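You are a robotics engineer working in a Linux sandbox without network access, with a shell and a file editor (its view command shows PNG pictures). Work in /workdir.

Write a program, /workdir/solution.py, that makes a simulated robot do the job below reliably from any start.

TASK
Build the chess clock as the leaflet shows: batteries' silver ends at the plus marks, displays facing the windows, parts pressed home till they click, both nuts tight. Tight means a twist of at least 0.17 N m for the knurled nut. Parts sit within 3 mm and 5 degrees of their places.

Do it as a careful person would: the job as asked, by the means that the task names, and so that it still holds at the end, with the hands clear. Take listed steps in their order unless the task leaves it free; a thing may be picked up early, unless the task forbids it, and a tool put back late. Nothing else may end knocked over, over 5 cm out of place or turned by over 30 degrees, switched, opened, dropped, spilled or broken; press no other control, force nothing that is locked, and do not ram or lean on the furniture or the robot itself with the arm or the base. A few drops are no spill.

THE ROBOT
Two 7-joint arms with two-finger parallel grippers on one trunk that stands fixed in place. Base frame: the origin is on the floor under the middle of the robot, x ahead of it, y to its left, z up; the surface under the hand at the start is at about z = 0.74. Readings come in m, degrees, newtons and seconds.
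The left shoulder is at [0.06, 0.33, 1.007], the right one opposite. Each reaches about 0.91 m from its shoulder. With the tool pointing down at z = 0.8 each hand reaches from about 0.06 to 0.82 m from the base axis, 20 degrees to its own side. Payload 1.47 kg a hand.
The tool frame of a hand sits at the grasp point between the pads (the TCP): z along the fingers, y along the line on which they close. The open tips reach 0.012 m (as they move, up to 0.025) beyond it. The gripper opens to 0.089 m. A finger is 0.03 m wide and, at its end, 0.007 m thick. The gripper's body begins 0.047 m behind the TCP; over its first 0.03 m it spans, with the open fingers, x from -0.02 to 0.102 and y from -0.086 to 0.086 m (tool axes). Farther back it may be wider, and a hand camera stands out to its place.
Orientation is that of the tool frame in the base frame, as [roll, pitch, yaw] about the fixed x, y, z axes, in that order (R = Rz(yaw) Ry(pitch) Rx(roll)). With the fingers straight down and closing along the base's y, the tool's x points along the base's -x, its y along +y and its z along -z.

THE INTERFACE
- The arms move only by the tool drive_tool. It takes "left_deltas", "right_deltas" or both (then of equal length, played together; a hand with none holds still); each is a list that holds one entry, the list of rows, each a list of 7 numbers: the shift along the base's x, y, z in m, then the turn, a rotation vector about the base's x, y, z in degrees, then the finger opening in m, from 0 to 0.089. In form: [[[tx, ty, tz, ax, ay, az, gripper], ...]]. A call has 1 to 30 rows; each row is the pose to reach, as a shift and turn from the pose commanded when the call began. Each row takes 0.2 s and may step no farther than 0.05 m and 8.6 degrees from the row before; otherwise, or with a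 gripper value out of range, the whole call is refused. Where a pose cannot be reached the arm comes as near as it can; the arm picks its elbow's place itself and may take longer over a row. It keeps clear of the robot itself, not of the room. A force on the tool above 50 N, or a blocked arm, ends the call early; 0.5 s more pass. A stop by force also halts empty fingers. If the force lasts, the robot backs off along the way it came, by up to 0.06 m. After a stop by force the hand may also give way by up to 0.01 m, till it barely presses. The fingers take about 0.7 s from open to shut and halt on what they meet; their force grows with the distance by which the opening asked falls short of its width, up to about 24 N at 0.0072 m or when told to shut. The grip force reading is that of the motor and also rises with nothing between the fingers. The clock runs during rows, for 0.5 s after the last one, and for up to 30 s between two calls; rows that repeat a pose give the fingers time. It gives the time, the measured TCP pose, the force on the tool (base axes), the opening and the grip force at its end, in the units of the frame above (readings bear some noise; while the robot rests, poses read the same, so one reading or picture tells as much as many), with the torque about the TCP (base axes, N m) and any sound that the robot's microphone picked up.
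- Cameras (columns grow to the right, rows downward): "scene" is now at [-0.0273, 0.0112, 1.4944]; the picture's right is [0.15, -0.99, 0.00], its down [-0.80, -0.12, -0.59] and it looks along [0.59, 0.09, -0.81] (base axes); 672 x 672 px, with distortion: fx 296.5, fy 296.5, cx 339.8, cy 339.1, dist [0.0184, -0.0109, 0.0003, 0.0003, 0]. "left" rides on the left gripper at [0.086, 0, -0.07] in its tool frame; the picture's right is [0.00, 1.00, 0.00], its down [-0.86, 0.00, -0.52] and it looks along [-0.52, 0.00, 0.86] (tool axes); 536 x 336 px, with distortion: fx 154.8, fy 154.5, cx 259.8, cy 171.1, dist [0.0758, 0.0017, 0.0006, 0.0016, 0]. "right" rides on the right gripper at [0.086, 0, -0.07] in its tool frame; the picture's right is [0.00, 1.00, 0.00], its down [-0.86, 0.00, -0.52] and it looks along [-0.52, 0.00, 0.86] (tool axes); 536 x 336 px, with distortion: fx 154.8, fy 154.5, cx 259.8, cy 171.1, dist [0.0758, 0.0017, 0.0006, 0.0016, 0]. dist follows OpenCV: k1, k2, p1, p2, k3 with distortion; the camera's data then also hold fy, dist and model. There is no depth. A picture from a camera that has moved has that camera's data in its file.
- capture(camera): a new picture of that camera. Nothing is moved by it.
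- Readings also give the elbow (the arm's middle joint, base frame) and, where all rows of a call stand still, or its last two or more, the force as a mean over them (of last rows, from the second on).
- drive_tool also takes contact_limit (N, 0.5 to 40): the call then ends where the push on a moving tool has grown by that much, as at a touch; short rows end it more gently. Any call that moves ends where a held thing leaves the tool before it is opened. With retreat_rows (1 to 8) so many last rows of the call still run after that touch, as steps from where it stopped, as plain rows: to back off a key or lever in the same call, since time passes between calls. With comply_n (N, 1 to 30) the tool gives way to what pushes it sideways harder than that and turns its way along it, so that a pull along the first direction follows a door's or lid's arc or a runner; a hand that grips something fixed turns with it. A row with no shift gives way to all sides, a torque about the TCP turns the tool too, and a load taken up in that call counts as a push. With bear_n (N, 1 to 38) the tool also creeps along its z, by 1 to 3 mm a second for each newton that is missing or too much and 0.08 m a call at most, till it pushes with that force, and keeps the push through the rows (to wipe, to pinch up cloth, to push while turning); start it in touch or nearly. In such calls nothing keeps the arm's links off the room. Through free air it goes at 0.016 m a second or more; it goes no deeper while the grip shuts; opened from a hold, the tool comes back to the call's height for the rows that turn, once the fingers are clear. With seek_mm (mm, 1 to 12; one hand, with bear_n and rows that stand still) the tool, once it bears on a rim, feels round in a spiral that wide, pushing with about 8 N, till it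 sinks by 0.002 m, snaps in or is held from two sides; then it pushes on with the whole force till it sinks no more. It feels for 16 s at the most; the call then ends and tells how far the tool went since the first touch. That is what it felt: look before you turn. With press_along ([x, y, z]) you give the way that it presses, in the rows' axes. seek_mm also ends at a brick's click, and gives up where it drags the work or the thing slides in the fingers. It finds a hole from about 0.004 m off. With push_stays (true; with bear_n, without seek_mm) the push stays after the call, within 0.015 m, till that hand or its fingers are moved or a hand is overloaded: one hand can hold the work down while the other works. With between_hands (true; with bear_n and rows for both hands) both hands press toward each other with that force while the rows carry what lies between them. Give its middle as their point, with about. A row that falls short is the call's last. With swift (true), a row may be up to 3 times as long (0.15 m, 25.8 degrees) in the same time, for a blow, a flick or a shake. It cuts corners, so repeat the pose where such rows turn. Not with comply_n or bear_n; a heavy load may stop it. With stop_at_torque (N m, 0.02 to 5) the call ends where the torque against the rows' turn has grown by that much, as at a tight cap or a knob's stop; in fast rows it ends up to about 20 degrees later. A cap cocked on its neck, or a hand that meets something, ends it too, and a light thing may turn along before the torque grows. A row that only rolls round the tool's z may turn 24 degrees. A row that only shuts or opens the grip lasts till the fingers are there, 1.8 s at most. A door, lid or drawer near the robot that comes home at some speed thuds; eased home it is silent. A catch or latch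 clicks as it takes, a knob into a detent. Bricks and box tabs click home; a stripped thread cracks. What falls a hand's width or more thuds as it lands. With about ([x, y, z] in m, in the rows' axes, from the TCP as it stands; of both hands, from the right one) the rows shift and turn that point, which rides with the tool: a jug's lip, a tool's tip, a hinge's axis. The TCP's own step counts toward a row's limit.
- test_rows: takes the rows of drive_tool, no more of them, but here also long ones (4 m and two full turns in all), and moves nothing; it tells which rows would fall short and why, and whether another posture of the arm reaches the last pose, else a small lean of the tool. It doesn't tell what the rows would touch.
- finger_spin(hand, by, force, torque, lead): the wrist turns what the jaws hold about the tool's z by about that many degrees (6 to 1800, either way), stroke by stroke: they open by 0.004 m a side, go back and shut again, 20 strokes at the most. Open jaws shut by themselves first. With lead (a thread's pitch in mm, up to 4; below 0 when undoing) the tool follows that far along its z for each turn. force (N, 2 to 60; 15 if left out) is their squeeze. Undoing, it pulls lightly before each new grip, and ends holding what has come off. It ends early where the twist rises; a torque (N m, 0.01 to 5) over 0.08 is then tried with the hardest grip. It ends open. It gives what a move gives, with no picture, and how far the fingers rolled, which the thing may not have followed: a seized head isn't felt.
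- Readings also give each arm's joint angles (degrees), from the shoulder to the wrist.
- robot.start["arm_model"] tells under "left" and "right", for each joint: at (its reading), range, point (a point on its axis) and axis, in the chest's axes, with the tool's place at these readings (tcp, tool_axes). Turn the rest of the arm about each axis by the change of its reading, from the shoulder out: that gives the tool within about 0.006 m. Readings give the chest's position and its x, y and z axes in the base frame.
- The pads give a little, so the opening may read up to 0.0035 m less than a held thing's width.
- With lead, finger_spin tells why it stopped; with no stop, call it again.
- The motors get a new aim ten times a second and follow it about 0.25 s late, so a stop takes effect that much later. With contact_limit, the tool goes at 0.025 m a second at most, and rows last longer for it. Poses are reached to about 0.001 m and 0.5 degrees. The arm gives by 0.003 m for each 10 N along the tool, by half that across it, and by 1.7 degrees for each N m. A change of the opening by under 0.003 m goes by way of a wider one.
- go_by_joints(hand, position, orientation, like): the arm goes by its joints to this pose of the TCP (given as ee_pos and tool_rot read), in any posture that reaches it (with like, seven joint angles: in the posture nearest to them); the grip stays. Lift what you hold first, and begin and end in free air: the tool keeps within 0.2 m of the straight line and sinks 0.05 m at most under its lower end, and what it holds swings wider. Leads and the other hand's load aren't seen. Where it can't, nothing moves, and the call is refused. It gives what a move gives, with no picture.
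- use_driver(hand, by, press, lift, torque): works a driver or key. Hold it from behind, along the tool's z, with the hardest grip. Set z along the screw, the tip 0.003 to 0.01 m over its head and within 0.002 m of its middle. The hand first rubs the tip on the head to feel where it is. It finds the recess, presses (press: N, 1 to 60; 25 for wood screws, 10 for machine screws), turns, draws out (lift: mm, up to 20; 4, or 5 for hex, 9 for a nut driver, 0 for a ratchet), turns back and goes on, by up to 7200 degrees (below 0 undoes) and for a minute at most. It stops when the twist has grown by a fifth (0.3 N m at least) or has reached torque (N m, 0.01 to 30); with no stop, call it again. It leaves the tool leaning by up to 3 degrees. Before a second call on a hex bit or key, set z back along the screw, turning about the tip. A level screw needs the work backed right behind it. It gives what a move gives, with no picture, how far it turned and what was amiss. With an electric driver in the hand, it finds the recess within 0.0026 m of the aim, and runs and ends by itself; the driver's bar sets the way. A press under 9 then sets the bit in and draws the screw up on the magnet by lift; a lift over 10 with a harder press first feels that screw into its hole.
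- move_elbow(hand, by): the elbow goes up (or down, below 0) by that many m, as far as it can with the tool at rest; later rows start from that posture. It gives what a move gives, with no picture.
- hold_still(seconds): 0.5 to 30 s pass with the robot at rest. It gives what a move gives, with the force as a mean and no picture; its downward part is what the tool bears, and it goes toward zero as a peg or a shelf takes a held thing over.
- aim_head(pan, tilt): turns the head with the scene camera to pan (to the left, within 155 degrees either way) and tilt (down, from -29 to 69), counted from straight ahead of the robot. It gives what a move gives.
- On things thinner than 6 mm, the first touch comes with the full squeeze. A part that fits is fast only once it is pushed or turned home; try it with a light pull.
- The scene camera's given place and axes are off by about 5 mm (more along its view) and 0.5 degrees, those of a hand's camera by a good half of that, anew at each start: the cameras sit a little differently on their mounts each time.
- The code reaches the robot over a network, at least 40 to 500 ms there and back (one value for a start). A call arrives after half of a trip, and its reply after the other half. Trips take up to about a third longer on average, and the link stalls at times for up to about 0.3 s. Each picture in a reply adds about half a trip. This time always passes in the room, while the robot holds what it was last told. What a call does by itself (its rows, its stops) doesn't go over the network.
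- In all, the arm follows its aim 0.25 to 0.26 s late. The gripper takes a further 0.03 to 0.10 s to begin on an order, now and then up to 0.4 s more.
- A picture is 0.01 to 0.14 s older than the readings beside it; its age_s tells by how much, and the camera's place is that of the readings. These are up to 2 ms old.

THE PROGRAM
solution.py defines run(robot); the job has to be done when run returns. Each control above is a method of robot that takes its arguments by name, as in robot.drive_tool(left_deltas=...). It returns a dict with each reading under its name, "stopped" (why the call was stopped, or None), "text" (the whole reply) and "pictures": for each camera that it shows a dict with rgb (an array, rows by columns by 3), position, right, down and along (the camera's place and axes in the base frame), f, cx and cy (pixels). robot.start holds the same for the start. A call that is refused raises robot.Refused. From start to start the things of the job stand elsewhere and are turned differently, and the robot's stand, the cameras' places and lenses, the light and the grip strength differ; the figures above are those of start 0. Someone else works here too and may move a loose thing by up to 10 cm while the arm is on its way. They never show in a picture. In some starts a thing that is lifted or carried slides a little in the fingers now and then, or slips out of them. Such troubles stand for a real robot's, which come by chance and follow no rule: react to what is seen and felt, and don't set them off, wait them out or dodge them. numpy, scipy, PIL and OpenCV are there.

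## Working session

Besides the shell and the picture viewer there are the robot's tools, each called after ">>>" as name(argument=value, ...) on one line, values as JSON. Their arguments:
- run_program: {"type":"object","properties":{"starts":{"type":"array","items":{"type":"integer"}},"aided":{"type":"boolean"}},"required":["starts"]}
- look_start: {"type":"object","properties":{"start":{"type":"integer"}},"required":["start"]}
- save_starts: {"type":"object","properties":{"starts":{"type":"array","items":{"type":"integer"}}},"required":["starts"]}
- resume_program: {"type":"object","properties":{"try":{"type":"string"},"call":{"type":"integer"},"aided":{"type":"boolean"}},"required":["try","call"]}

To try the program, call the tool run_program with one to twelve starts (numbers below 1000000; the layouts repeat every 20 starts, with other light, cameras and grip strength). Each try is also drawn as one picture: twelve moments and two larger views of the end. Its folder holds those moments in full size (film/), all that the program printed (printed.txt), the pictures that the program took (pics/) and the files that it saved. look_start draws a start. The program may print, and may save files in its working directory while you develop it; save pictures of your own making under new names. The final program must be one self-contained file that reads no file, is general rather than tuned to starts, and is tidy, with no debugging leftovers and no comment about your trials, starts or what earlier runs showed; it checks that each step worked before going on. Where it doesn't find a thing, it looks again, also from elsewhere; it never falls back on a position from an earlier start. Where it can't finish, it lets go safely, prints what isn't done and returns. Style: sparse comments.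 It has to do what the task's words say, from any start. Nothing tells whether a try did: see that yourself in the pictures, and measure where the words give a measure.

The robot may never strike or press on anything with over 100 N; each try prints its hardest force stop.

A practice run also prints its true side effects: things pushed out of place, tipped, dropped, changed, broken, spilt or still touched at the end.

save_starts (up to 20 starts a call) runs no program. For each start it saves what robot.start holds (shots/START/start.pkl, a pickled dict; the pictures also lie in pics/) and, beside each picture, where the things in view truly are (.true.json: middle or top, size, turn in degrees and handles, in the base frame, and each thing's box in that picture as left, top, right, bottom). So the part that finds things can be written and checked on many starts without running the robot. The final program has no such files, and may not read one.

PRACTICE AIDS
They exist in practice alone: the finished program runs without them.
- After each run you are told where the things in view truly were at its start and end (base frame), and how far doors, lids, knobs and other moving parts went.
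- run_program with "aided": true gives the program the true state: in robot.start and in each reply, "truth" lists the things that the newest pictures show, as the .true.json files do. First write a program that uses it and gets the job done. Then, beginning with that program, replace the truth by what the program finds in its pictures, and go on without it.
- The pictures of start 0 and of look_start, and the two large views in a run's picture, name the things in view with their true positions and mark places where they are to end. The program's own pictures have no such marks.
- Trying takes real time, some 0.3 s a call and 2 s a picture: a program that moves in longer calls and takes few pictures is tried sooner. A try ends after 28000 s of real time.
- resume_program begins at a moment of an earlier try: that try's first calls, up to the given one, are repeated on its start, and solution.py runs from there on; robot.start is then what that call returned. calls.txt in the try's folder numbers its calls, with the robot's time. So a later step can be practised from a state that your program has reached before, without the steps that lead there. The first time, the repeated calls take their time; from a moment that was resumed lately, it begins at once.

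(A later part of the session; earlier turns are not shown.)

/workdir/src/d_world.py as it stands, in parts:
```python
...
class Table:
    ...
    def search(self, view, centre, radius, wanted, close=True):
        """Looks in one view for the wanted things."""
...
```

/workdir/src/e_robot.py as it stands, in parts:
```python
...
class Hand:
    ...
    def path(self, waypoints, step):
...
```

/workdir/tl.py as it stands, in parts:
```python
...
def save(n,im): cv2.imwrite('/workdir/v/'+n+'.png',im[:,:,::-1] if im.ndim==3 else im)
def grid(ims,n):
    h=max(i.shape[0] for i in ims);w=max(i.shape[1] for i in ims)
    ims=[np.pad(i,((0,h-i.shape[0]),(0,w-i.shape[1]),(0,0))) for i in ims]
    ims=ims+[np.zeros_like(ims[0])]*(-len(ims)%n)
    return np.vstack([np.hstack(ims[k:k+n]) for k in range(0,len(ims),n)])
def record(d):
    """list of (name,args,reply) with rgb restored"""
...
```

View /workdir/v/b.png

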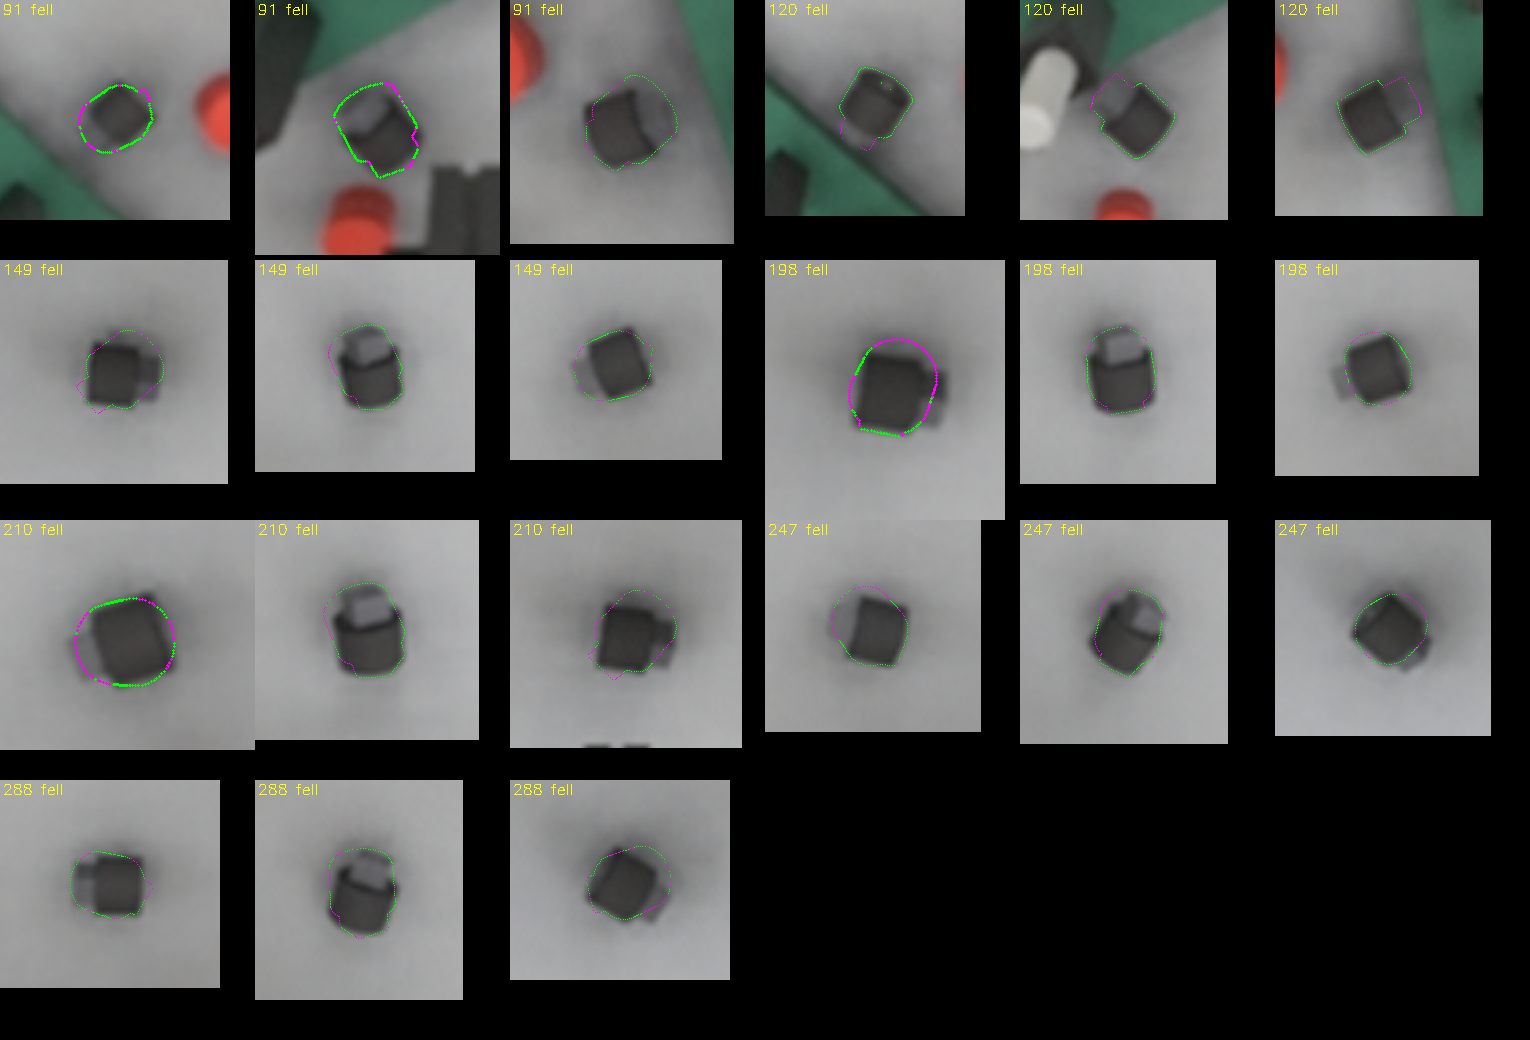

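View /workdir/v/a.png

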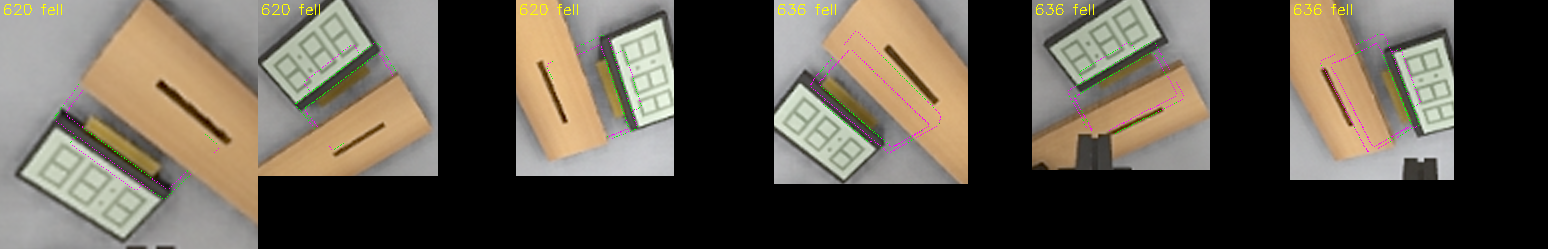

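```bash
cd /workdir; cat > ev <<'E'
#!/bin/bash
# ev RUN START...: events
r=$1; shift
for s in $*; do echo "== $s"; grep -h "DROP\|TROUBLE\|FOUND\|HANDOVER\|SETDOWN\|Stopped\|DEFEAT\|Error\|RELAY\|taken${M:+\|$M}" keep/$r/${r}_start$s/log.txt | sed 's/  */ /g; s/board .*true/true/; s/\(\.[0-9][0-9][0-9]\)[0-9]*/\1/g; s/true-est/e/; s/\(HANDOVER [a-z ]*\).*/\1/; s/\(taken [0-9.]*\).*/\1/;s/\(PLAN [a-z ]*[0-9.]*\).*RELAY/\1 RELAY/' | cut -c1-110 | awk '{k=$0; sub(/^\[[0-9]*\]/,"",k); if (k!=p && k!=q) print; q=p; p=k}'; done
E
chmod +x ev; M=DONE ./ev 016 5 16 11
```

```text
== 5
[85] DROP long panel 0.6
[87] TROUBLE long panel it has left the fingers
[94] FOUND long panel [0.686 0.022 0.765] 1 e [ 0.8 0.1 -0.2]
[117] DONE long panel e [-0.4 1. -0.2]
[127] DROP window panel 1.0
[129] TROUBLE window panel it has left the fingers
[138] FOUND window panel [ 0.545 -0.103 0.744 ] 86 e [-0.2 0.3 -2. ]
[153] TROUBLE window panel the fingers did not close on it
[164] FOUND window panel [ 0.561 -0.103 0.742] 90 e [-0.4 -0.2 -0.2]
[184] FOUND window panel [ 0.561 -0.103 0.742] 90 e [-0.2 -0.2 -0.2]
[197] FOUND window panel [ 0.561 -0.103 0.742] 90 e [-0.2 -0.3 -0.2]
[226] FOUND window panel [ 0.561 -0.103 0.742] 89 e [-0.3 -0.2 -0.8]
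[259] FOUND window panel [ 0.561 -0.103 0.742] 90 e [-0.3 -0.3 -0.2]
[274] FOUND window panel [ 0.561 -0.103 0.742] 90 e [-0.1 -0.2 -0.2]
[289] FOUND window panel [ 0.561 -0.103 0.742] 90 e [-0.3 -0.2 -0.2]
[303] FOUND window panel [ 0.561 -0.103 0.742] 90 e [-0.2 -0.3 -0.2]
[318] FOUND window panel [ 0.561 -0.103 0.742] 89 e [-0.3 -0.3 -0.9]
[318] DEFEAT window panel neither hand can get at it
[334] DROP short panel 0.1
[336] TROUBLE short panel it has left the fingers
[384] FOUND short panel [0.497 0.25 0.746] 88 e [104.1 -5. 22.1]
[393] HANDOVER short panel 
[404] taken 0.006
[431] taken 0.007
[444] taken 0.006
[488] taken 0.007
[499] taken 0.006
[534] taken 0.0
[554] taken 0.000
[564] taken 0.0
[588] DEFEAT short panel too many attempts have failed
[588] SETDOWN short panel [0.548 0.043 0.740] 101.219
[605] DROP short panel 1.0
[607] TROUBLE short panel it has left the fingers
[618] FOUND short panel [ 0.637 -0.175 0.781] 90 e [-0.7 0.2 -0.4]
[631] HANDOVER short panel 
[639] taken 0.004
[661] TROUBLE short panel it sticks
[690] TROUBLE short panel it did not enter
[722] SETDOWN short panel [0.548 0.043 0.740] 0.0
[872] FOUND short panel [ 0.638 -0.189 0.775] 0 e [35.9 89.8 -0.2]
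[884] TROUBLE short panel the fingers did not close on it
[1024] DEFEAT short panel it is nowhere to be seen
[1040] DROP top panel 0.3
[1042] TROUBLE top panel it has left the fingers
[1050] FOUND top panel [ 0.674 -0.277 0.762 ] 7 e [-0.1 -0.5 0. ]
[1076] DONE top panel e [-0.3 0. 0.3]
== 16
[91] DONE top panel e [-0.6 0.3 0.5]
[107] DROP nut 0.6
[109] TROUBLE nut it has left the fingers
[146] FOUND nut [ 0.566 -0.032 0.746] 0 e [ 0.6 -4.3 9.5]
[156] TROUBLE nut the fingers did not close on it
[171] FOUND nut [ 0.566 -0.034 0.758] 142 e [-127.9 -113.4 -12.3]
[185] TROUBLE nut the right hand did not arrive: stopped in row 22 (right hand): the force on the tool passed 
[196] FOUND nut [ 0.567 -0.035 0.762] 148 e [-0.5 -1.6 -6.3]
[202] TROUBLE nut the fingers did not close on it
[211] FOUND nut [ 0.566 -0.033 0.746] 0 e [ 0.8 -3.2 9.5]
[234] FOUND nut [ 0.565 -0.034 0.760] 43 e [-126.6 -113.7 -14.6]
[257] FOUND nut [ 0.567 -0.034 0.751] 12 e [-0.1 -3. 4.9]
[273] TROUBLE nut the right hand did not arrive: stopped in row 22 (right hand): the force on the tool passed 
[284] FOUND nut [ 0.566 -0.032 0.755] 35 e [ 0.4 -4.4 0.7]
[294] TROUBLE nut the fingers did not close on it
[309] FOUND nut [ 0.566 -0.033 0.759] 41 e [ 0.3 -3.4 -3.4]
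[325] FOUND nut [ 0.567 -0.033 0.758] 40 e [-0.4 -3.8 -2.5]
[335] TROUBLE nut the right hand did not arrive: stopped in row 16 (right hand): the force on the tool passed 
[337] TROUBLE nut the right hand did not arrive: stopped in row 6 (right hand): the force on the tool passed i
[346] FOUND nut [ 0.567 -0.034 0.758] 143 e [-0.5 -2.5 -2.6]
[353] TROUBLE nut the fingers did not close on it
[364] FOUND nut [ 0.566 -0.031 0.747] 18 e [ 0.5 -5.5 8.2]
[389] FOUND nut [ 0.567 -0.034 0.760] 147 e [-0.4 -2.5 -4.5]
[404] FOUND nut [ 0.567 -0.035 0.753] 2 e [-0.1 -1.1 2.5]
[429] FOUND nut [ 0.565 -0.033 0.754] 24 e [-126.9 -114.3 -8.2]
[437] DEFEAT nut too many attempts have failed
[455] DROP nut 0.6
[457] TROUBLE nut it has left the fingers
[469] FOUND nut [ 0.553 -0.081 0.746] 0 e [-0.9 0.3 -0.5]
[499] DONE nut e [ 0.2 0.1 -0.5]
[514] DROP white button 1.0
[516] TROUBLE white button it has left the fingers
[525] TROUBLE white button the left hand did not arrive: stopped in row 18 (left hand): the force on the tool 
[533] FOUND white button [0.586 0.101 0.815] 1 e [-0.7 0.4 -0.8]
[550] TROUBLE white button it has moved in the fingers
[561] SETDOWN white button [ 0.425 -0.046 0.74 ] 0.0
[577] FOUND white button [ 0.423 -0.042 0.748 ] 0 e [-0.9 0.1 -0. ]
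[588] TROUBLE white button it has moved in the fingers
[611] DONE white button e [0.2 1. 0.5]
[622] DROP black button 0.3
[624] TROUBLE black button it has left the fingers
[634] FOUND black button [ 0.534 -0.072 0.748 ] 0 e [-0.9 0.4 -0. ]
[652] TROUBLE black button it has moved in the fingers
[673] DONE black button e [-0.5 0.5 0.5]
[685] DROP yellow button 1.0
[687] TROUBLE yellow button it has left the fingers
[697] TROUBLE yellow button the left hand did not arrive: stopped in row 19 (left hand): the force on the tool
[732] FOUND yellow button [0.587 0.077 0.813] 79 e [-1.1 -0.3 -0.6]
[744] HANDOVER yellow button 
[753] taken 0.016
[764] DONE yellow button e [-0.4 0.2 0.5]
[777] DROP red button 0.1
[779] TROUBLE red button it has left the fingers
[789] FOUND red button [ 0.517 -0.058 0.748] 90 e [-0.5 0.2 -0.3]
[804] SETDOWN red button [ 0.411 -0.174 0.74 ] 90.000
[817] FOUND red button [ 0.410 -0.173 0.748] 90 e [-0.6 -0.3 -0.3]
[833] SETDOWN red button [ 0.411 -0.174 0.74 ] 89.998
[847] FOUND red button [ 0.411 -0.175 0.748] 90 e [ 0.2 -0.3 -0.3]
[865] HANDOVER red button 
[876] taken 0.017
[892] DONE red button e [ 0.3 -0.2 0.5]
== 11
[94] DONE top panel e [-0.8 0.4 0.8]
[103] TROUBLE nut it is not between the fingers
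[106] TROUBLE nut it is not where it was
[116] DROP nut 0.1
[118] TROUBLE nut it has left the fingers
[144] FOUND nut [ 0.347 -0.431 0.751] 90 e [-0.3 -0.4 0.1]
[154] HANDOVER nut 
[165] taken 0.023
[188] DONE nut e [-1. 0.2 -0.2]
[199] DROP nut 0.1
[201] TROUBLE nut it has left the fingers
[223] FOUND nut [ 0.283 -0.629 0.746] 0 e [-0.7 -0.1 -0.2]
[251] DONE nut e [-1.2 0.2 -0.2]
[263] DROP white button 1.0
[265] TROUBLE white button it has left the fingers
[275] FOUND white button [0.485 0.000 0.816] 0 e [ 0.1 0.3 -0.4]
[308] TROUBLE white button it did not click home
[332] TROUBLE white button it has left the fingers
[343] FOUND white button [0.554 0.035 0.819] 95 e [-0.5 0.3 -0.9]
[353] HANDOVER white button 
[360] taken 0.030
[384] TROUBLE white button it did not click home
[408] DONE white button e [-1.1 0.5 0.8]
[419] DROP black button 0.3
[421] TROUBLE black button it has left the fingers
[432] FOUND black button [ 0.564 -0.185 0.747] 180 e [-1.1 0. 0.3]
[443] HANDOVER black button 
[454] taken 0.030
[466] DONE black button e [-0.6 0.1 0.8]
[478] DROP yellow button 0.6
[480] TROUBLE yellow button it has left the fingers
[503] FOUND yellow button [ 0.385 -0.013 0.747] 180 e [119.1 -35.6 67.3]
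[514] HANDOVER yellow button 
[520] taken 0.016
[531] DONE yellow button e [-31. 51.9 0.8]
[542] DROP red button 0.6
[544] TROUBLE red button it has left the fingers
[553] FOUND red button [ 0.479 -0.086 0.813 ] 1 e [-0.1 -0.2 0. ]
[568] DONE red button e [-1.1 0.2 0.8]
```

```bash
cd /workdir; python3 ex/tab.py 016 '^ *(2|7|8|13) .*(nut|white|black|red|yellow)' | sort -k3,3 -s; ./sl 016 8 478 494 150| grep "hold\|shown\|onw"; ./sl 016 16 548 561 150| grep "hold\|shown\|onw"; ./sl 016 11 275 332 170| grep "hold\|shown\|onw\|PLAN\|seek\|push"; grep -h "verify" keep/016/016_start{2,7,8,13}/log.txt | awk '{n=NF; k=$3; s[k]=s[k] " " $(n-2) "/" $(n-1) "/" $n} END {for (k in s) print k, s[k]}'
```

```text
 2 [444] black b r c1.01 lean0 x0.00 on0.0 h1.0 e[-0. 0.1 -0.1] went[-0.4, -0.2, -1.1] SNAP DONE
 7 [629] black b r c1.25 lean0 x0.00 on0.0 h0.94 e[0. 0.4 -0.5] went[-0.8, -0.2, -6.3] SNAP DONE
 8 [446] black b r c1.13 lean0 x0.00 on0.0 h0.96 e[0.7 0.4 -0.3] went[-0.6, 0.1, -1.0] SNAP DONE
 13 [453] black b l c1.06 lean0 x0.00 on0.0 h0.99 e[0.9 0.2 -0.1] went[-0.6, 0.6, -6.1] SNAP DONE
 2 [344] nut l c1.64 lean0 x0.00 on0.3 h0.92 e[1.3 0.5 0. ] t(0.8 -0.0 10.1) w(0.8 -0.2 5.5) DONE
 2 [373] nut r c1.4 lean0 x0.00 on0.5 h0.96 e[-0.5 0.4 -0.2] t(-0.6 0.1 10.5) w(0.1 0.4 5.6) DONE
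 7 [555] nut r c1.39 lean0 x0.00 on0.6 h0.89 e[0.8 0.6 -0.8] t(0.5 0.1 10.1) w(0.6 0.3 4.9) DONE
 7 [581] nut r c1.44 lean0 x0.00 on0.3 h0.97 e[0.5 -0.3 -0.2] t(0.3 0.2 10.2) w(0.8 0.1 5.4) DONE
 8 [342] nut r c1.44 lean0 x0.00 on0.4 TROUBLE the fingers
 8 [377] nut r c1.57 lean0 x0.00 on0.5 h0.91 e[-0. -0.4 -0.3] t(0.3 0.1 5.8) DONE
 8 [402] nut r c1.41 lean0 x0.00 on0.5 h0.97 e[0.7 -0. -0.1] t(0.2 0.5 5.4) DONE
 13 [349] nut l c1.6 lean0 x0.00 on0.5 h0.9 e[0.2 0.4 -0.8] t(-0.3 0.1 10.4) w(0.3 -0.0 5.7) DONE
 13 [382] nut r c1.53 lean0 x0.00 on0.6 h0.96 e[0.6 -0.1 -1.1] t(0.6 -0.2 5.8) DONE
 2 [485] red but r c1.08 lean0 x0.00 on0.1 h0.84 e[0.4 -0.4 0.5] went[-0.3, -0.3, -1.0] SNAP DONE
 7 [661] red but l c1.38 lean0 x0.00 on0.1 h0.54 e[0.7 0. -0.3] went[-0.8, -0.2, -6.2] SNAP DONE
 8 [477] red but r c1.43 lean0 x0.00 on0.0 h0.19 e[1.1 -0.8 -24.1] TROUBLE the fingers
 8 [494] red but r c1.43 lean0 x0.00 oninf SETD
 8 [518] red but r c0.99 lean0 x0.00 on0.1 h0.74 e[1. -0.2 0.1] went[-0.6, -0.1, -1.0] SNAP DONE
 13 [491] red but r c1.08 lean0 x0.00 on0.1 h0.73 e[0.3 -0.4 -0.1] went[-0.2, 0.4, -1.1] SNAP DONE
 2 [404] white b l c1.19 lean0 x0.00 on0.0 h0.36 e[0.1 -0.4 0.5] TROUBLE the fingers
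 2 [421] white b l c1.19 lean0 x0.00 on0.0 h0.43 e[0.2 -0. -0.3] went[0.0, 0.2, -1.0] SNAP DONE
 7 [610] white b l c1.21 lean0 x0.00 on0.0 h0.46 e[0.6 0.8 -0.4] went[-1.8, 0.4, -6.9] SNAP DONE
 8 [430] white b r c0.93 lean0 x0.00 on0.0 h0.49 e[-0.1 1.5 0.7] went[-0.4, 0.0, -1.0] SNAP DONE
 13 [410] white b r c2.32 lean8 x-8.25 on0.0 h0.37 e[0.2 -0.2 -0.9] TROUBLE the fingers
 13 [426] white b r c2.32 lean8 x-8.25 on0.0 h0.43 e[0.1 0.3 -0.2] went[-1.7, -0.3, -7.7] SNAP DONE
 2 [463] yellow l c5.69 lean26 x-10.95 on0.0 h0.94 e[0. -0.6 0.7] went[-0.4, 0.1, -1.1] SNAP DONE
 7 [644] yellow r c1.11 lean0 x0.00 on0.1 h0.71 e[-30.6 52.1 32.4] went[-0.4, 0.1, -0.8] SNAP DONE
 8 [461] yellow r c1.02 lean0 x0.00 on0.1 h0.74 e[-29.1 50.8 32.1] went[-1.1, -0.5, -6.2] SNAP DONE
 13 [472] yellow r c2.59 lean8 x-8.25 on0.0 h0.96 e[-44.7 42.4 24.6] went[0.5, 0.1, -1.1] SNAP DONE
[480] hold red button 0.19 69 [-0.7 1. -0.1] [0. 0. 0.] true-est [ 1.1 -0.8 -24.1]
[482] hold red button 0.01 73 [-0.1 1. 0. ] [0. 0. 0.] true-est [ 0.8 -0.8 -23.6]
[489] shown 0.41 118 -10.50 -0.74 19.24 -0.05 -15.21 -0.01 true-est [-11.9 0.5 -4.7]
[494] onward False inf False
[550] hold white button 0.33 138 [-1.2 -0.1 0.1] [-0. 0.02 -0. ] true-est [ 1.1 0.5 -0.2]
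[551] hold white button 0.3 133 [-1.3 -0.2 0.1] [-0. 0.02 0. ] true-est [ 1.2 0.7 -0.2]
[558] shown 0.67 294 -3.73 0.10 1.03 -0.24 -21.40 -0.04 true-est [-6.7 0.2 0.2]
[561] onward False inf False
[275] PLAN white button 1.07 ('right', 0.046, ([ 0.49, 0. , 0.84, 202.32, -0.1 , -0.17]), '0.00 0.00 28.67 -0.00 -180.00 -0.00') 
[287] hold white button 0.31 127 [ 0.2 -0.1 0.1] [-0. 0.01 0. ] true-est [-0.4 0.3 0.6]
[297] shown 0.29 275 -4.11 -0.62 -0.32 -0.06 14.15 0.03 true-est [-2.8 0.8 0.5]
[300] onward False 0.0 False
[305] hold white button 0.19 125 [-0.9 0.8 -0. ] [-0. 0. 0.] true-est [ 1.2 -1. 1.2]
 [308] r seek F[0.1, 0.6, 0.8] w0.0299 went: [0.0032, 0.0018, -0.0094] | r3: sank; the commanded pose is now the measured one
[308] seek -2.50 1.72 6.64 0.20 -0.90 0.41
[310] hold white button 0.3 141 [ 0.6 -0.3 0. ] [-0. 0. -0.] true-est [-0.9 0.4 0.6]
[318] shown 0.37 227 -18.43 -0.47 -6.14 0.00 -26.96 -0.00 true-est [-23.1 0. -5.2]
[321] onward False 0.0 False
[326] hold white button 0.25 142 [-1.5 -0.5 -0.2] [-0. 0. 0.] true-est [2. 0.7 6.5]
 [329] r seek F[-0.7, 0.1, 1.6] w0.0296 went: [-0.0006, -0.0002, -0.007] | r3: sank; the commanded pose is now the measured one
[329] seek 0.12 -0.22 11.74 -0.50 -0.40 0.22
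[331] hold white button 0.21 120 [ 0.4 -0.8 0.1] [ 0. 0. -0.] true-est [-0.4 0.8 5.6]
battery  1.0/136/0.5 0.91/110/0.4 0.99/139/0.5 0.91/104/0.4 0.86/84/0.7 0.94/132/0.8 0.96/78/0.5 0.97/125/0.5
window  0.99/111/0.2 0.99/100/0.2 0.98/104/0.5 0.99/131/0.2
display  0.65/202/0.4 0.85/157/0.3 0.34/209/0.9 0.51/172/0.3 0.42/151/1.5 0.57/100/1.3 0.84/147/0.3 0.69/113/1.1
nut  0.95/210/0.1 0.94/213/0.3 0.81/207/0.1 0.97/204/0.5 0.91/219/0.3 0.94/207/0.0 0.86/215/0.3 0.91/219/0.3
red  1.0/134/0.5 1.0/134/0.5 1.0/134/0.3 1.0/134/0.5
yellow  0.97/92/0.5 0.91/134/0.5 0.95/134/0.2 0.9/134/0.5
white  0.96/164/0.4 1.0/165/0.4 0.92/174/0.4 0.92/164/0.6
short  0.96/78/0.4 0.97/76/0.2 0.97/70/0.6 0.97/70/0.4 1.0/70/0.8 1.0/68/1.0 0.98/81/0.2 0.96/78/0.4
long  0.99/137/0.3 0.99/138/0.5 1.0/117/0.1 0.99/137/0.2
timer  0.98/131/0.6 1.0/142/0.4 1.0/136/0.7 1.0/142/0.5
top  1.0/244/0.1 0.99/240/0.0 1.0/249/0.0 0.98/215/0.0
black  1.0/166/0.4 1.0/164/0.3 1.0/175/0.2 1.0/164/0.6
buzzer  1.0/77/0.5 0.97/78/0.6 0.9/71/0.5 1.0/76/0.4
```

```bash
cd /workdir; export OMP_NUM_THREADS=1; python3 ex/shows.py keep/016/016_start11,keep/016/016_start2 '(hold|shown):white' 280 425 7 220; cp v/a.png v/b.png; python3 ex/shows.py keep/016/016_start8 '(hold|shown):red' 470 495 7 220; python3 -c "
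import cv2,tl
tl.save('a',tl.grid([cv2.imread('v/b.png')[:,:,::-1],cv2.imread('v/a.png')[:,:,::-1]],1)[:900])"
```

```text
(no output)
```

View /workdir/v/a.png

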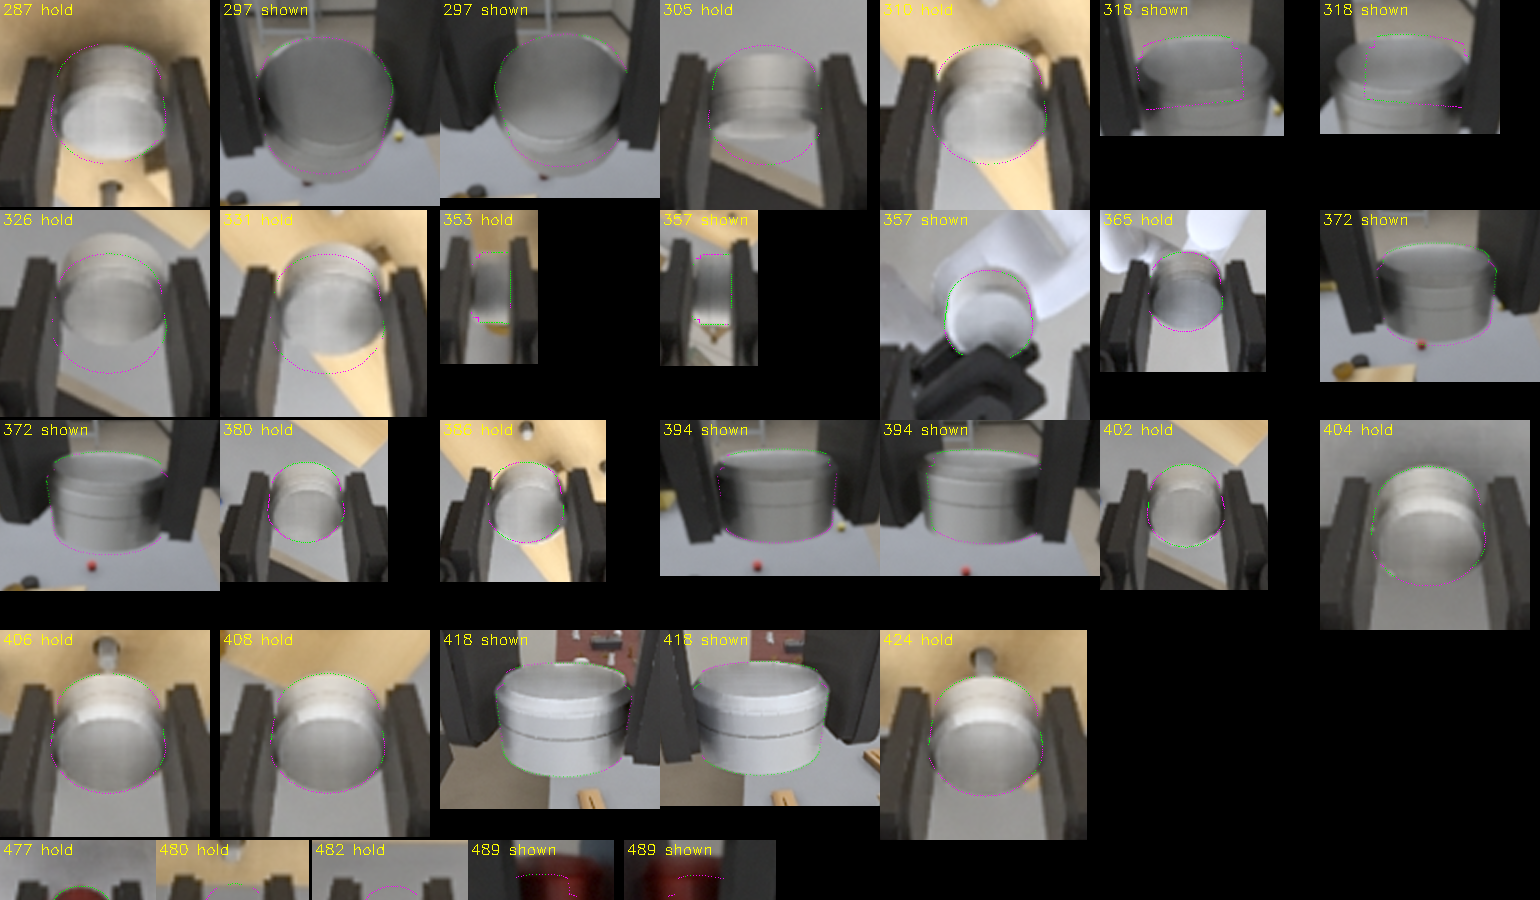

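```bash
cd /workdir; export OMP_NUM_THREADS=1; python3 - <<'E'
import sys;sys.path[:0]=['/workdir','/workdir/ex'];import tl,cv2,numpy as np
r=tl.record('keep/016/016_start8');ims=[]
for n in (477,480,482,487,489):
    if r[n][2]['pictures']:
        im=list(r[n][2]['pictures'].values())[0]['rgb'];ims.append(im[:,110:420]);print(n,r[n][2]['right_width'],r[n][2]['right_ee_pos'],[(t['centre'],t['tilt']) for t in r[n][2]['truth'] if 'small' in t['name']])
tl.save('a',tl.grid(ims,5))
for n in (478,479):print([l for l in r[n][2]['text'].split('\n') if l.split(':')[0] not in r[0][2]],r[n][2]['right_width'])
E
./sl 016 16 516 527 250 | grep -v resolve;./sl 016 16 171 187 250 | grep -v resolve
```

```text
 [516] r {} F[0.5, 0.0, 0.4] w0.0003 stops so far: 4, the hardest at 50 N
The white button: it has left the fingers.
[516] TROUBLE white button it has left the fingers
[516] LOST white button [0.5847 0.1015 0.848 ]
 [517] r {} F[-0.7, -0.2, 0.4] w0.0041 stops so far: 4, the hardest at 50 N
 [518] r {} F[-1.2, 0.4, 0.5] w0.0041 stops so far: 4, the hardest at 50 N
 [519] r {} F[-0.1, 0.7, -0.7] w0.0041 stops so far: 4, the hardest at 50 N
 [520] r {} F[-0.6, -0.2, -1.2] w0.0041 stops so far: 4, the hardest at 50 N
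 [521] l {} F[-0.5, -0.4, -0.8] w0.0002 stops so far: 4, the hardest at 50 N
 [522] l {} F[-13.5, 8.1, 39.6] w0.0002 heard: snap | stops so far: 4, the hardest at 50 N
 [524] l {} F[0.4, -0.2, 0.1] w0.0002 stops so far: 4, the hardest at 50 N
 [525] l {} F[-0.6, 0.5, 0.9] w0.0002 stops so far: 5, the hardest at 50 N | r18: the force on the tool passed its limit at 50 N (the readings are from after the stop); the commanded pose is now the measured one
The white button: the left hand did not arrive: r18: the force on the tool passed its limit at 50 N (the readings are from after the stop); the commanded pose is now the measured one.
[525] TROUBLE white button the left hand did not arrive: r18: the force on the tool passed its limit at 50 N (the readings are from after the stop); the commanded pose is now the measured one
 [526] l {} F[0.9, -0.4, 0.0] w0.0002 stops so far: 5, the hardest at 50 N
 [527] l {} F[-0.2, 0.1, -0.2] w0.0002 stops so far: 5, the hardest at 50 N
[171] FOUND nut [ 0.5669 -0.0346 0.7583] 142 true-est [-127.9 -113.4 -12.3]
[171] PLAN nut 75.15 ('left', np.float64(0.030399999999999996), ([ 0.57, -0.03, 0.78, 124.2 , -0. , -0. ]), '-3.48 0.00 15.48 0.00 37.61 0.00') 
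 [179] l {cl: 6} F[-0.4, 0.6, 1.4] w0.0303 r5: CONTACT
[180] between False 0.38 164 -0.82 -0.36 -0.63 1.93 -0.00 -2.51
[180] gripped nut 0.0303 [-0.1167 1.3172 51.0926] [-0.4, 0.6, 1.4]
The nut: the fingers did not close on it.
[181] TROUBLE nut the fingers did not close on it
 [185] r {} F[-0.9, -1.0, 1.7] w0.0002 stops so far: 1, the hardest at 50 N | r22: the force on the tool passed its limit at 50 N (the readings are from after the stop); the commanded pose is now the measured one
The nut: the right hand did not arrive: r22: the force on the tool passed its limit at 50 N (the readings are from after the stop); the commanded pose is now the measured one.
[185] TROUBLE nut the right hand did not arrive: r22: the force on the tool passed its limit at 50 N (the readings are from after the stop); the commanded pose is now the measured one
 [186] r {} F[0.4, -0.3, -0.1] w0.0002 stops so far: 1, the hardest at 50 N
 [187] r {} F[0.6, 0.0, 0.1] w0.0002 stops so far: 1, the hardest at 50 NTraceback (most recent call last):
  File "<stdin>", line 5, in <module>
KeyError: 'right_width'
```

View /workdir/v/a.png

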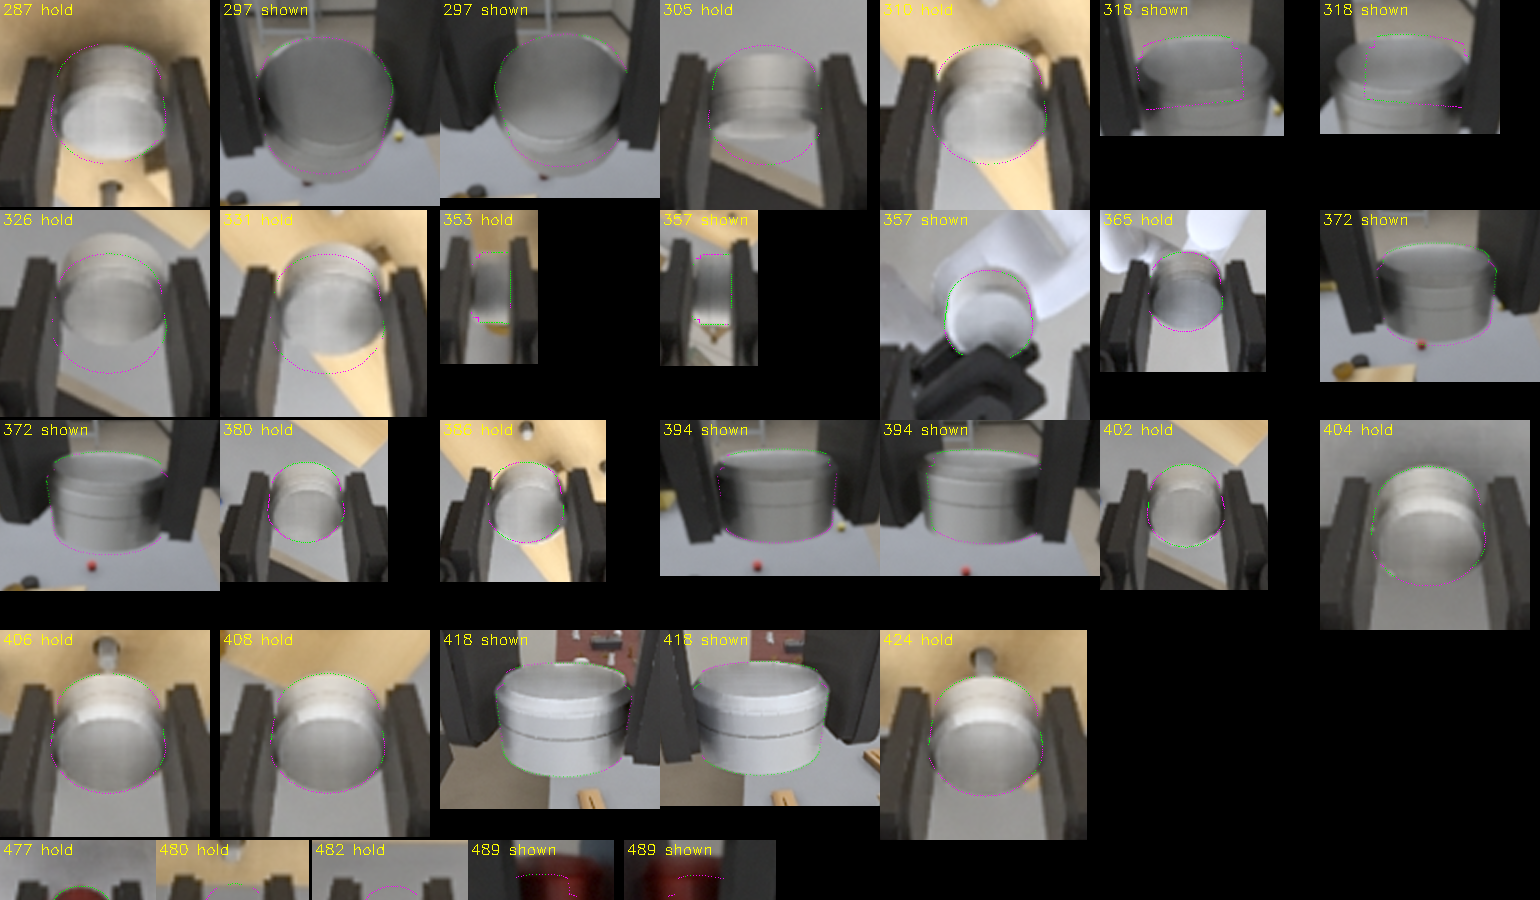

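```bash
cd /workdir; export OMP_NUM_THREADS=1; rm v/a.png; python3 - <<'E'
import sys;sys.path[:0]=['/workdir','/workdir/ex'];import tl,cv2,numpy as np
r=tl.record('keep/016/016_start8');ims=[]
for n in (477,480,482,487,489):
    if r[n][2]['pictures']:
        im=list(r[n][2]['pictures'].values())[0]['rgb'];ims.append(im[:260,150:380]);print(n,[(t['centre'],t['tilt']) for t in r[n][2]['truth'] if 'small' in t['name']])
tl.save('a',tl.grid(ims,5))
for n in (475,476,478,479):print([l for l in r[n][2]['text'].split('\n') if l.split(':')[0] not in r[0][2] and 'mean' not in l and 'allow' not in l],r[n][2]['right_width'],r[n][2]['right_ee_pos'])
E
```

```text
477 [([0.684, -0.167, 0.767], 0)]
480 [([0.504, -0.052, 0.872], 0)]
482 [([0.504, -0.052, 0.902], 0)]
487 [([0.42, 0.099, 1.028], 0), ([0.563, -0.052, 0.815], 0)]
489 [([0.42, 0.099, 1.028], 0), ([0.563, -0.052, 0.815], 0)]
[] 0.0168 [0.6854, -0.1684, 0.7685]
[] 0.0168 [0.685, -0.1679, 0.7879]
[] 0.0165 [0.5044, -0.0527, 0.874]
[] 0.0165 [0.504, -0.0523, 0.8684]
```

View /workdir/v/a.png

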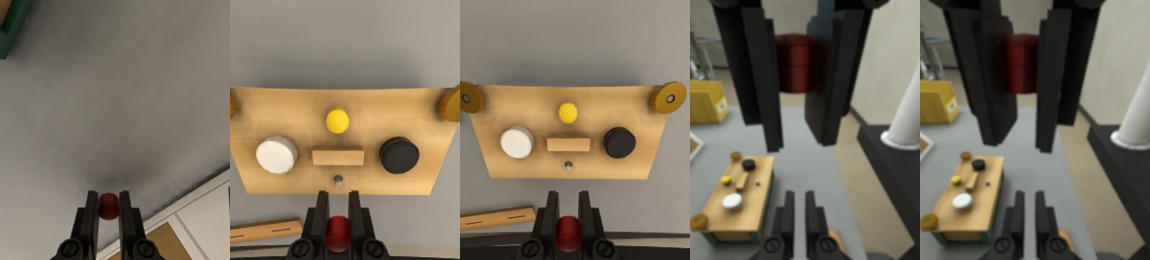

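```bash
cd /workdir
python3 - <<'E'
import re,glob,numpy as np,collections
np.set_printoptions(precision=2,suppress=True)
A=collections.defaultdict(list);B=collections.defaultdict(list)
for f in glob.glob('keep/01[346]/*/log.txt'):
    g=0
    for l in open(f):
        if 'FOUND' in l or 'DROP' in l:g=-99
        if 'DONE' in l:g=0
        if 'gripped' in l:g+=1
        m=re.search(r'hold (.*?) ([\d.]+) (\d+) \[(.*?)\] .*true-est \[(.*?)\]',l)
        if m and g>0:
            d,e=(np.array(m[i].split(),float) for i in (4,5));k=m[1].split()[-1] if 'button' in m[1] else m[1]
            if abs(e).max()<3:
                if g==1:A[k].append(d+e)
                elif g==2 and '016' in f:B[k].append(e)
            g+=1
for k in A:print(f'{k:13}',len(A[k]),'prior',np.mean(A[k],0),np.std(A[k],0),'post',len(B[k]),np.mean(B[k],0),np.std(B[k],0))
E
./sl 016 5 336 352 150 | grep "resolve\|LOST"; ./sl 016 5 872 872 150 | grep "resolve"; ./sl 016 5 722 745 150 | grep "resolve"
```

```text
buzzer        18 prior [ 0.09  0.01 -0.21] [0.5  0.55 0.32] post 5 [0.12 0.12 0.04] [0.51 0.26 0.22]
timer         16 prior [-0.25 -0.01 -0.12] [0.5  0.52 0.36] post 5 [ 0.12 -0.1  -0.06] [0.5  0.48 0.6 ]
battery       30 prior [ 0.13 -0.06 -0.17] [0.55 0.32 0.39] post 11 [ 0.51  0.01 -0.35] [0.56 0.44 0.39]
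display       29 prior [ 0.49 -0.09 -0.16] [0.46 0.3  0.54] post 10 [ 0.68 -0.25 -0.19] [0.58 0.48 0.97]
long panel    14 prior [-0.03 -0.04  0.34] [0.45 0.25 0.32] post 5 [0.26 0.24 0.16] [0.5  0.47 0.46]
window panel  11 prior [-0.33 -0.05  0.2 ] [0.64 0.29 0.43] post 5 [-0.28 -0.1  -0.06] [0.6  0.44 0.16]
short panel   16 prior [-0.01 -0.04  0.17] [0.79 0.29 0.45] post 8 [-0.01 -0.26  0.11] [0.6  0.4  0.17]
top panel     11 prior [ 0.35 -0.18  0.09] [1.14 0.51 0.47] post 6 [ 0.07  0.03 -0.13] [0.41 0.53 0.14]
nut           21 prior [-0.08  0.08 -0.12] [0.45 0.47 0.47] post 7 [ 0.5   0.13 -0.59] [0.5  0.31 0.38]
button        30 prior [-0.05 -0.2   0.2 ] [0.54 0.39 0.38] post 12 [ 0.32  0.12 -0.02] [0.32 0.58 0.49]
[336] LOST short panel [0.6202 0.1258 0.8655]
[345] resolve 0.03 1.91 0.35 371 0.16 [0.5134 0.2109 0.7813] 42 true-est [ 88.6 34.1 -12.3]
[345] resolve 0.03 1.91 0.35 371 0.16 [0.5134 0.2109 0.7813] 42 true-est [ 88.6 34.1 -12.3]
[345] resolve 0.03 1.91 0.35 371 0.16 [0.5134 0.2109 0.7813] 138 true-est [ 88.6 34.1 -12.3]
[872] resolve 0 1.35 0.8 10 0.01 [ 0.713 -0.3497 0.7599] 88 true-est [-26. -8.3 -10.9]
[872] resolve 0 1.35 0.78 18 0.01 [ 0.7051 -0.3662 0.7599] 45 true-est [-18.1 8.2 -10.9]
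[872] resolve 0.1 1.96 0.63 139 0.0 [ 0.6381 -0.1898 0.7752] 0 true-est [35.9 89.8 -0.2]
[738] resolve 0.1 1.89 1.0 23 0.0 [ 0.6368 -0.1931 0.7752] 0 true-est [37.2 93.1 -0.2]
[738] resolve 0.05 1.9 0.15 498 0.49 [0.53 0.0631 0.7422] 90 true-est [ 13. -24.1 29.8]
[738] resolve 0.05 1.9 0.15 498 0.49 [0.53 0.0631 0.7422] 90 true-est [ 13. -24.1 29.8]
```

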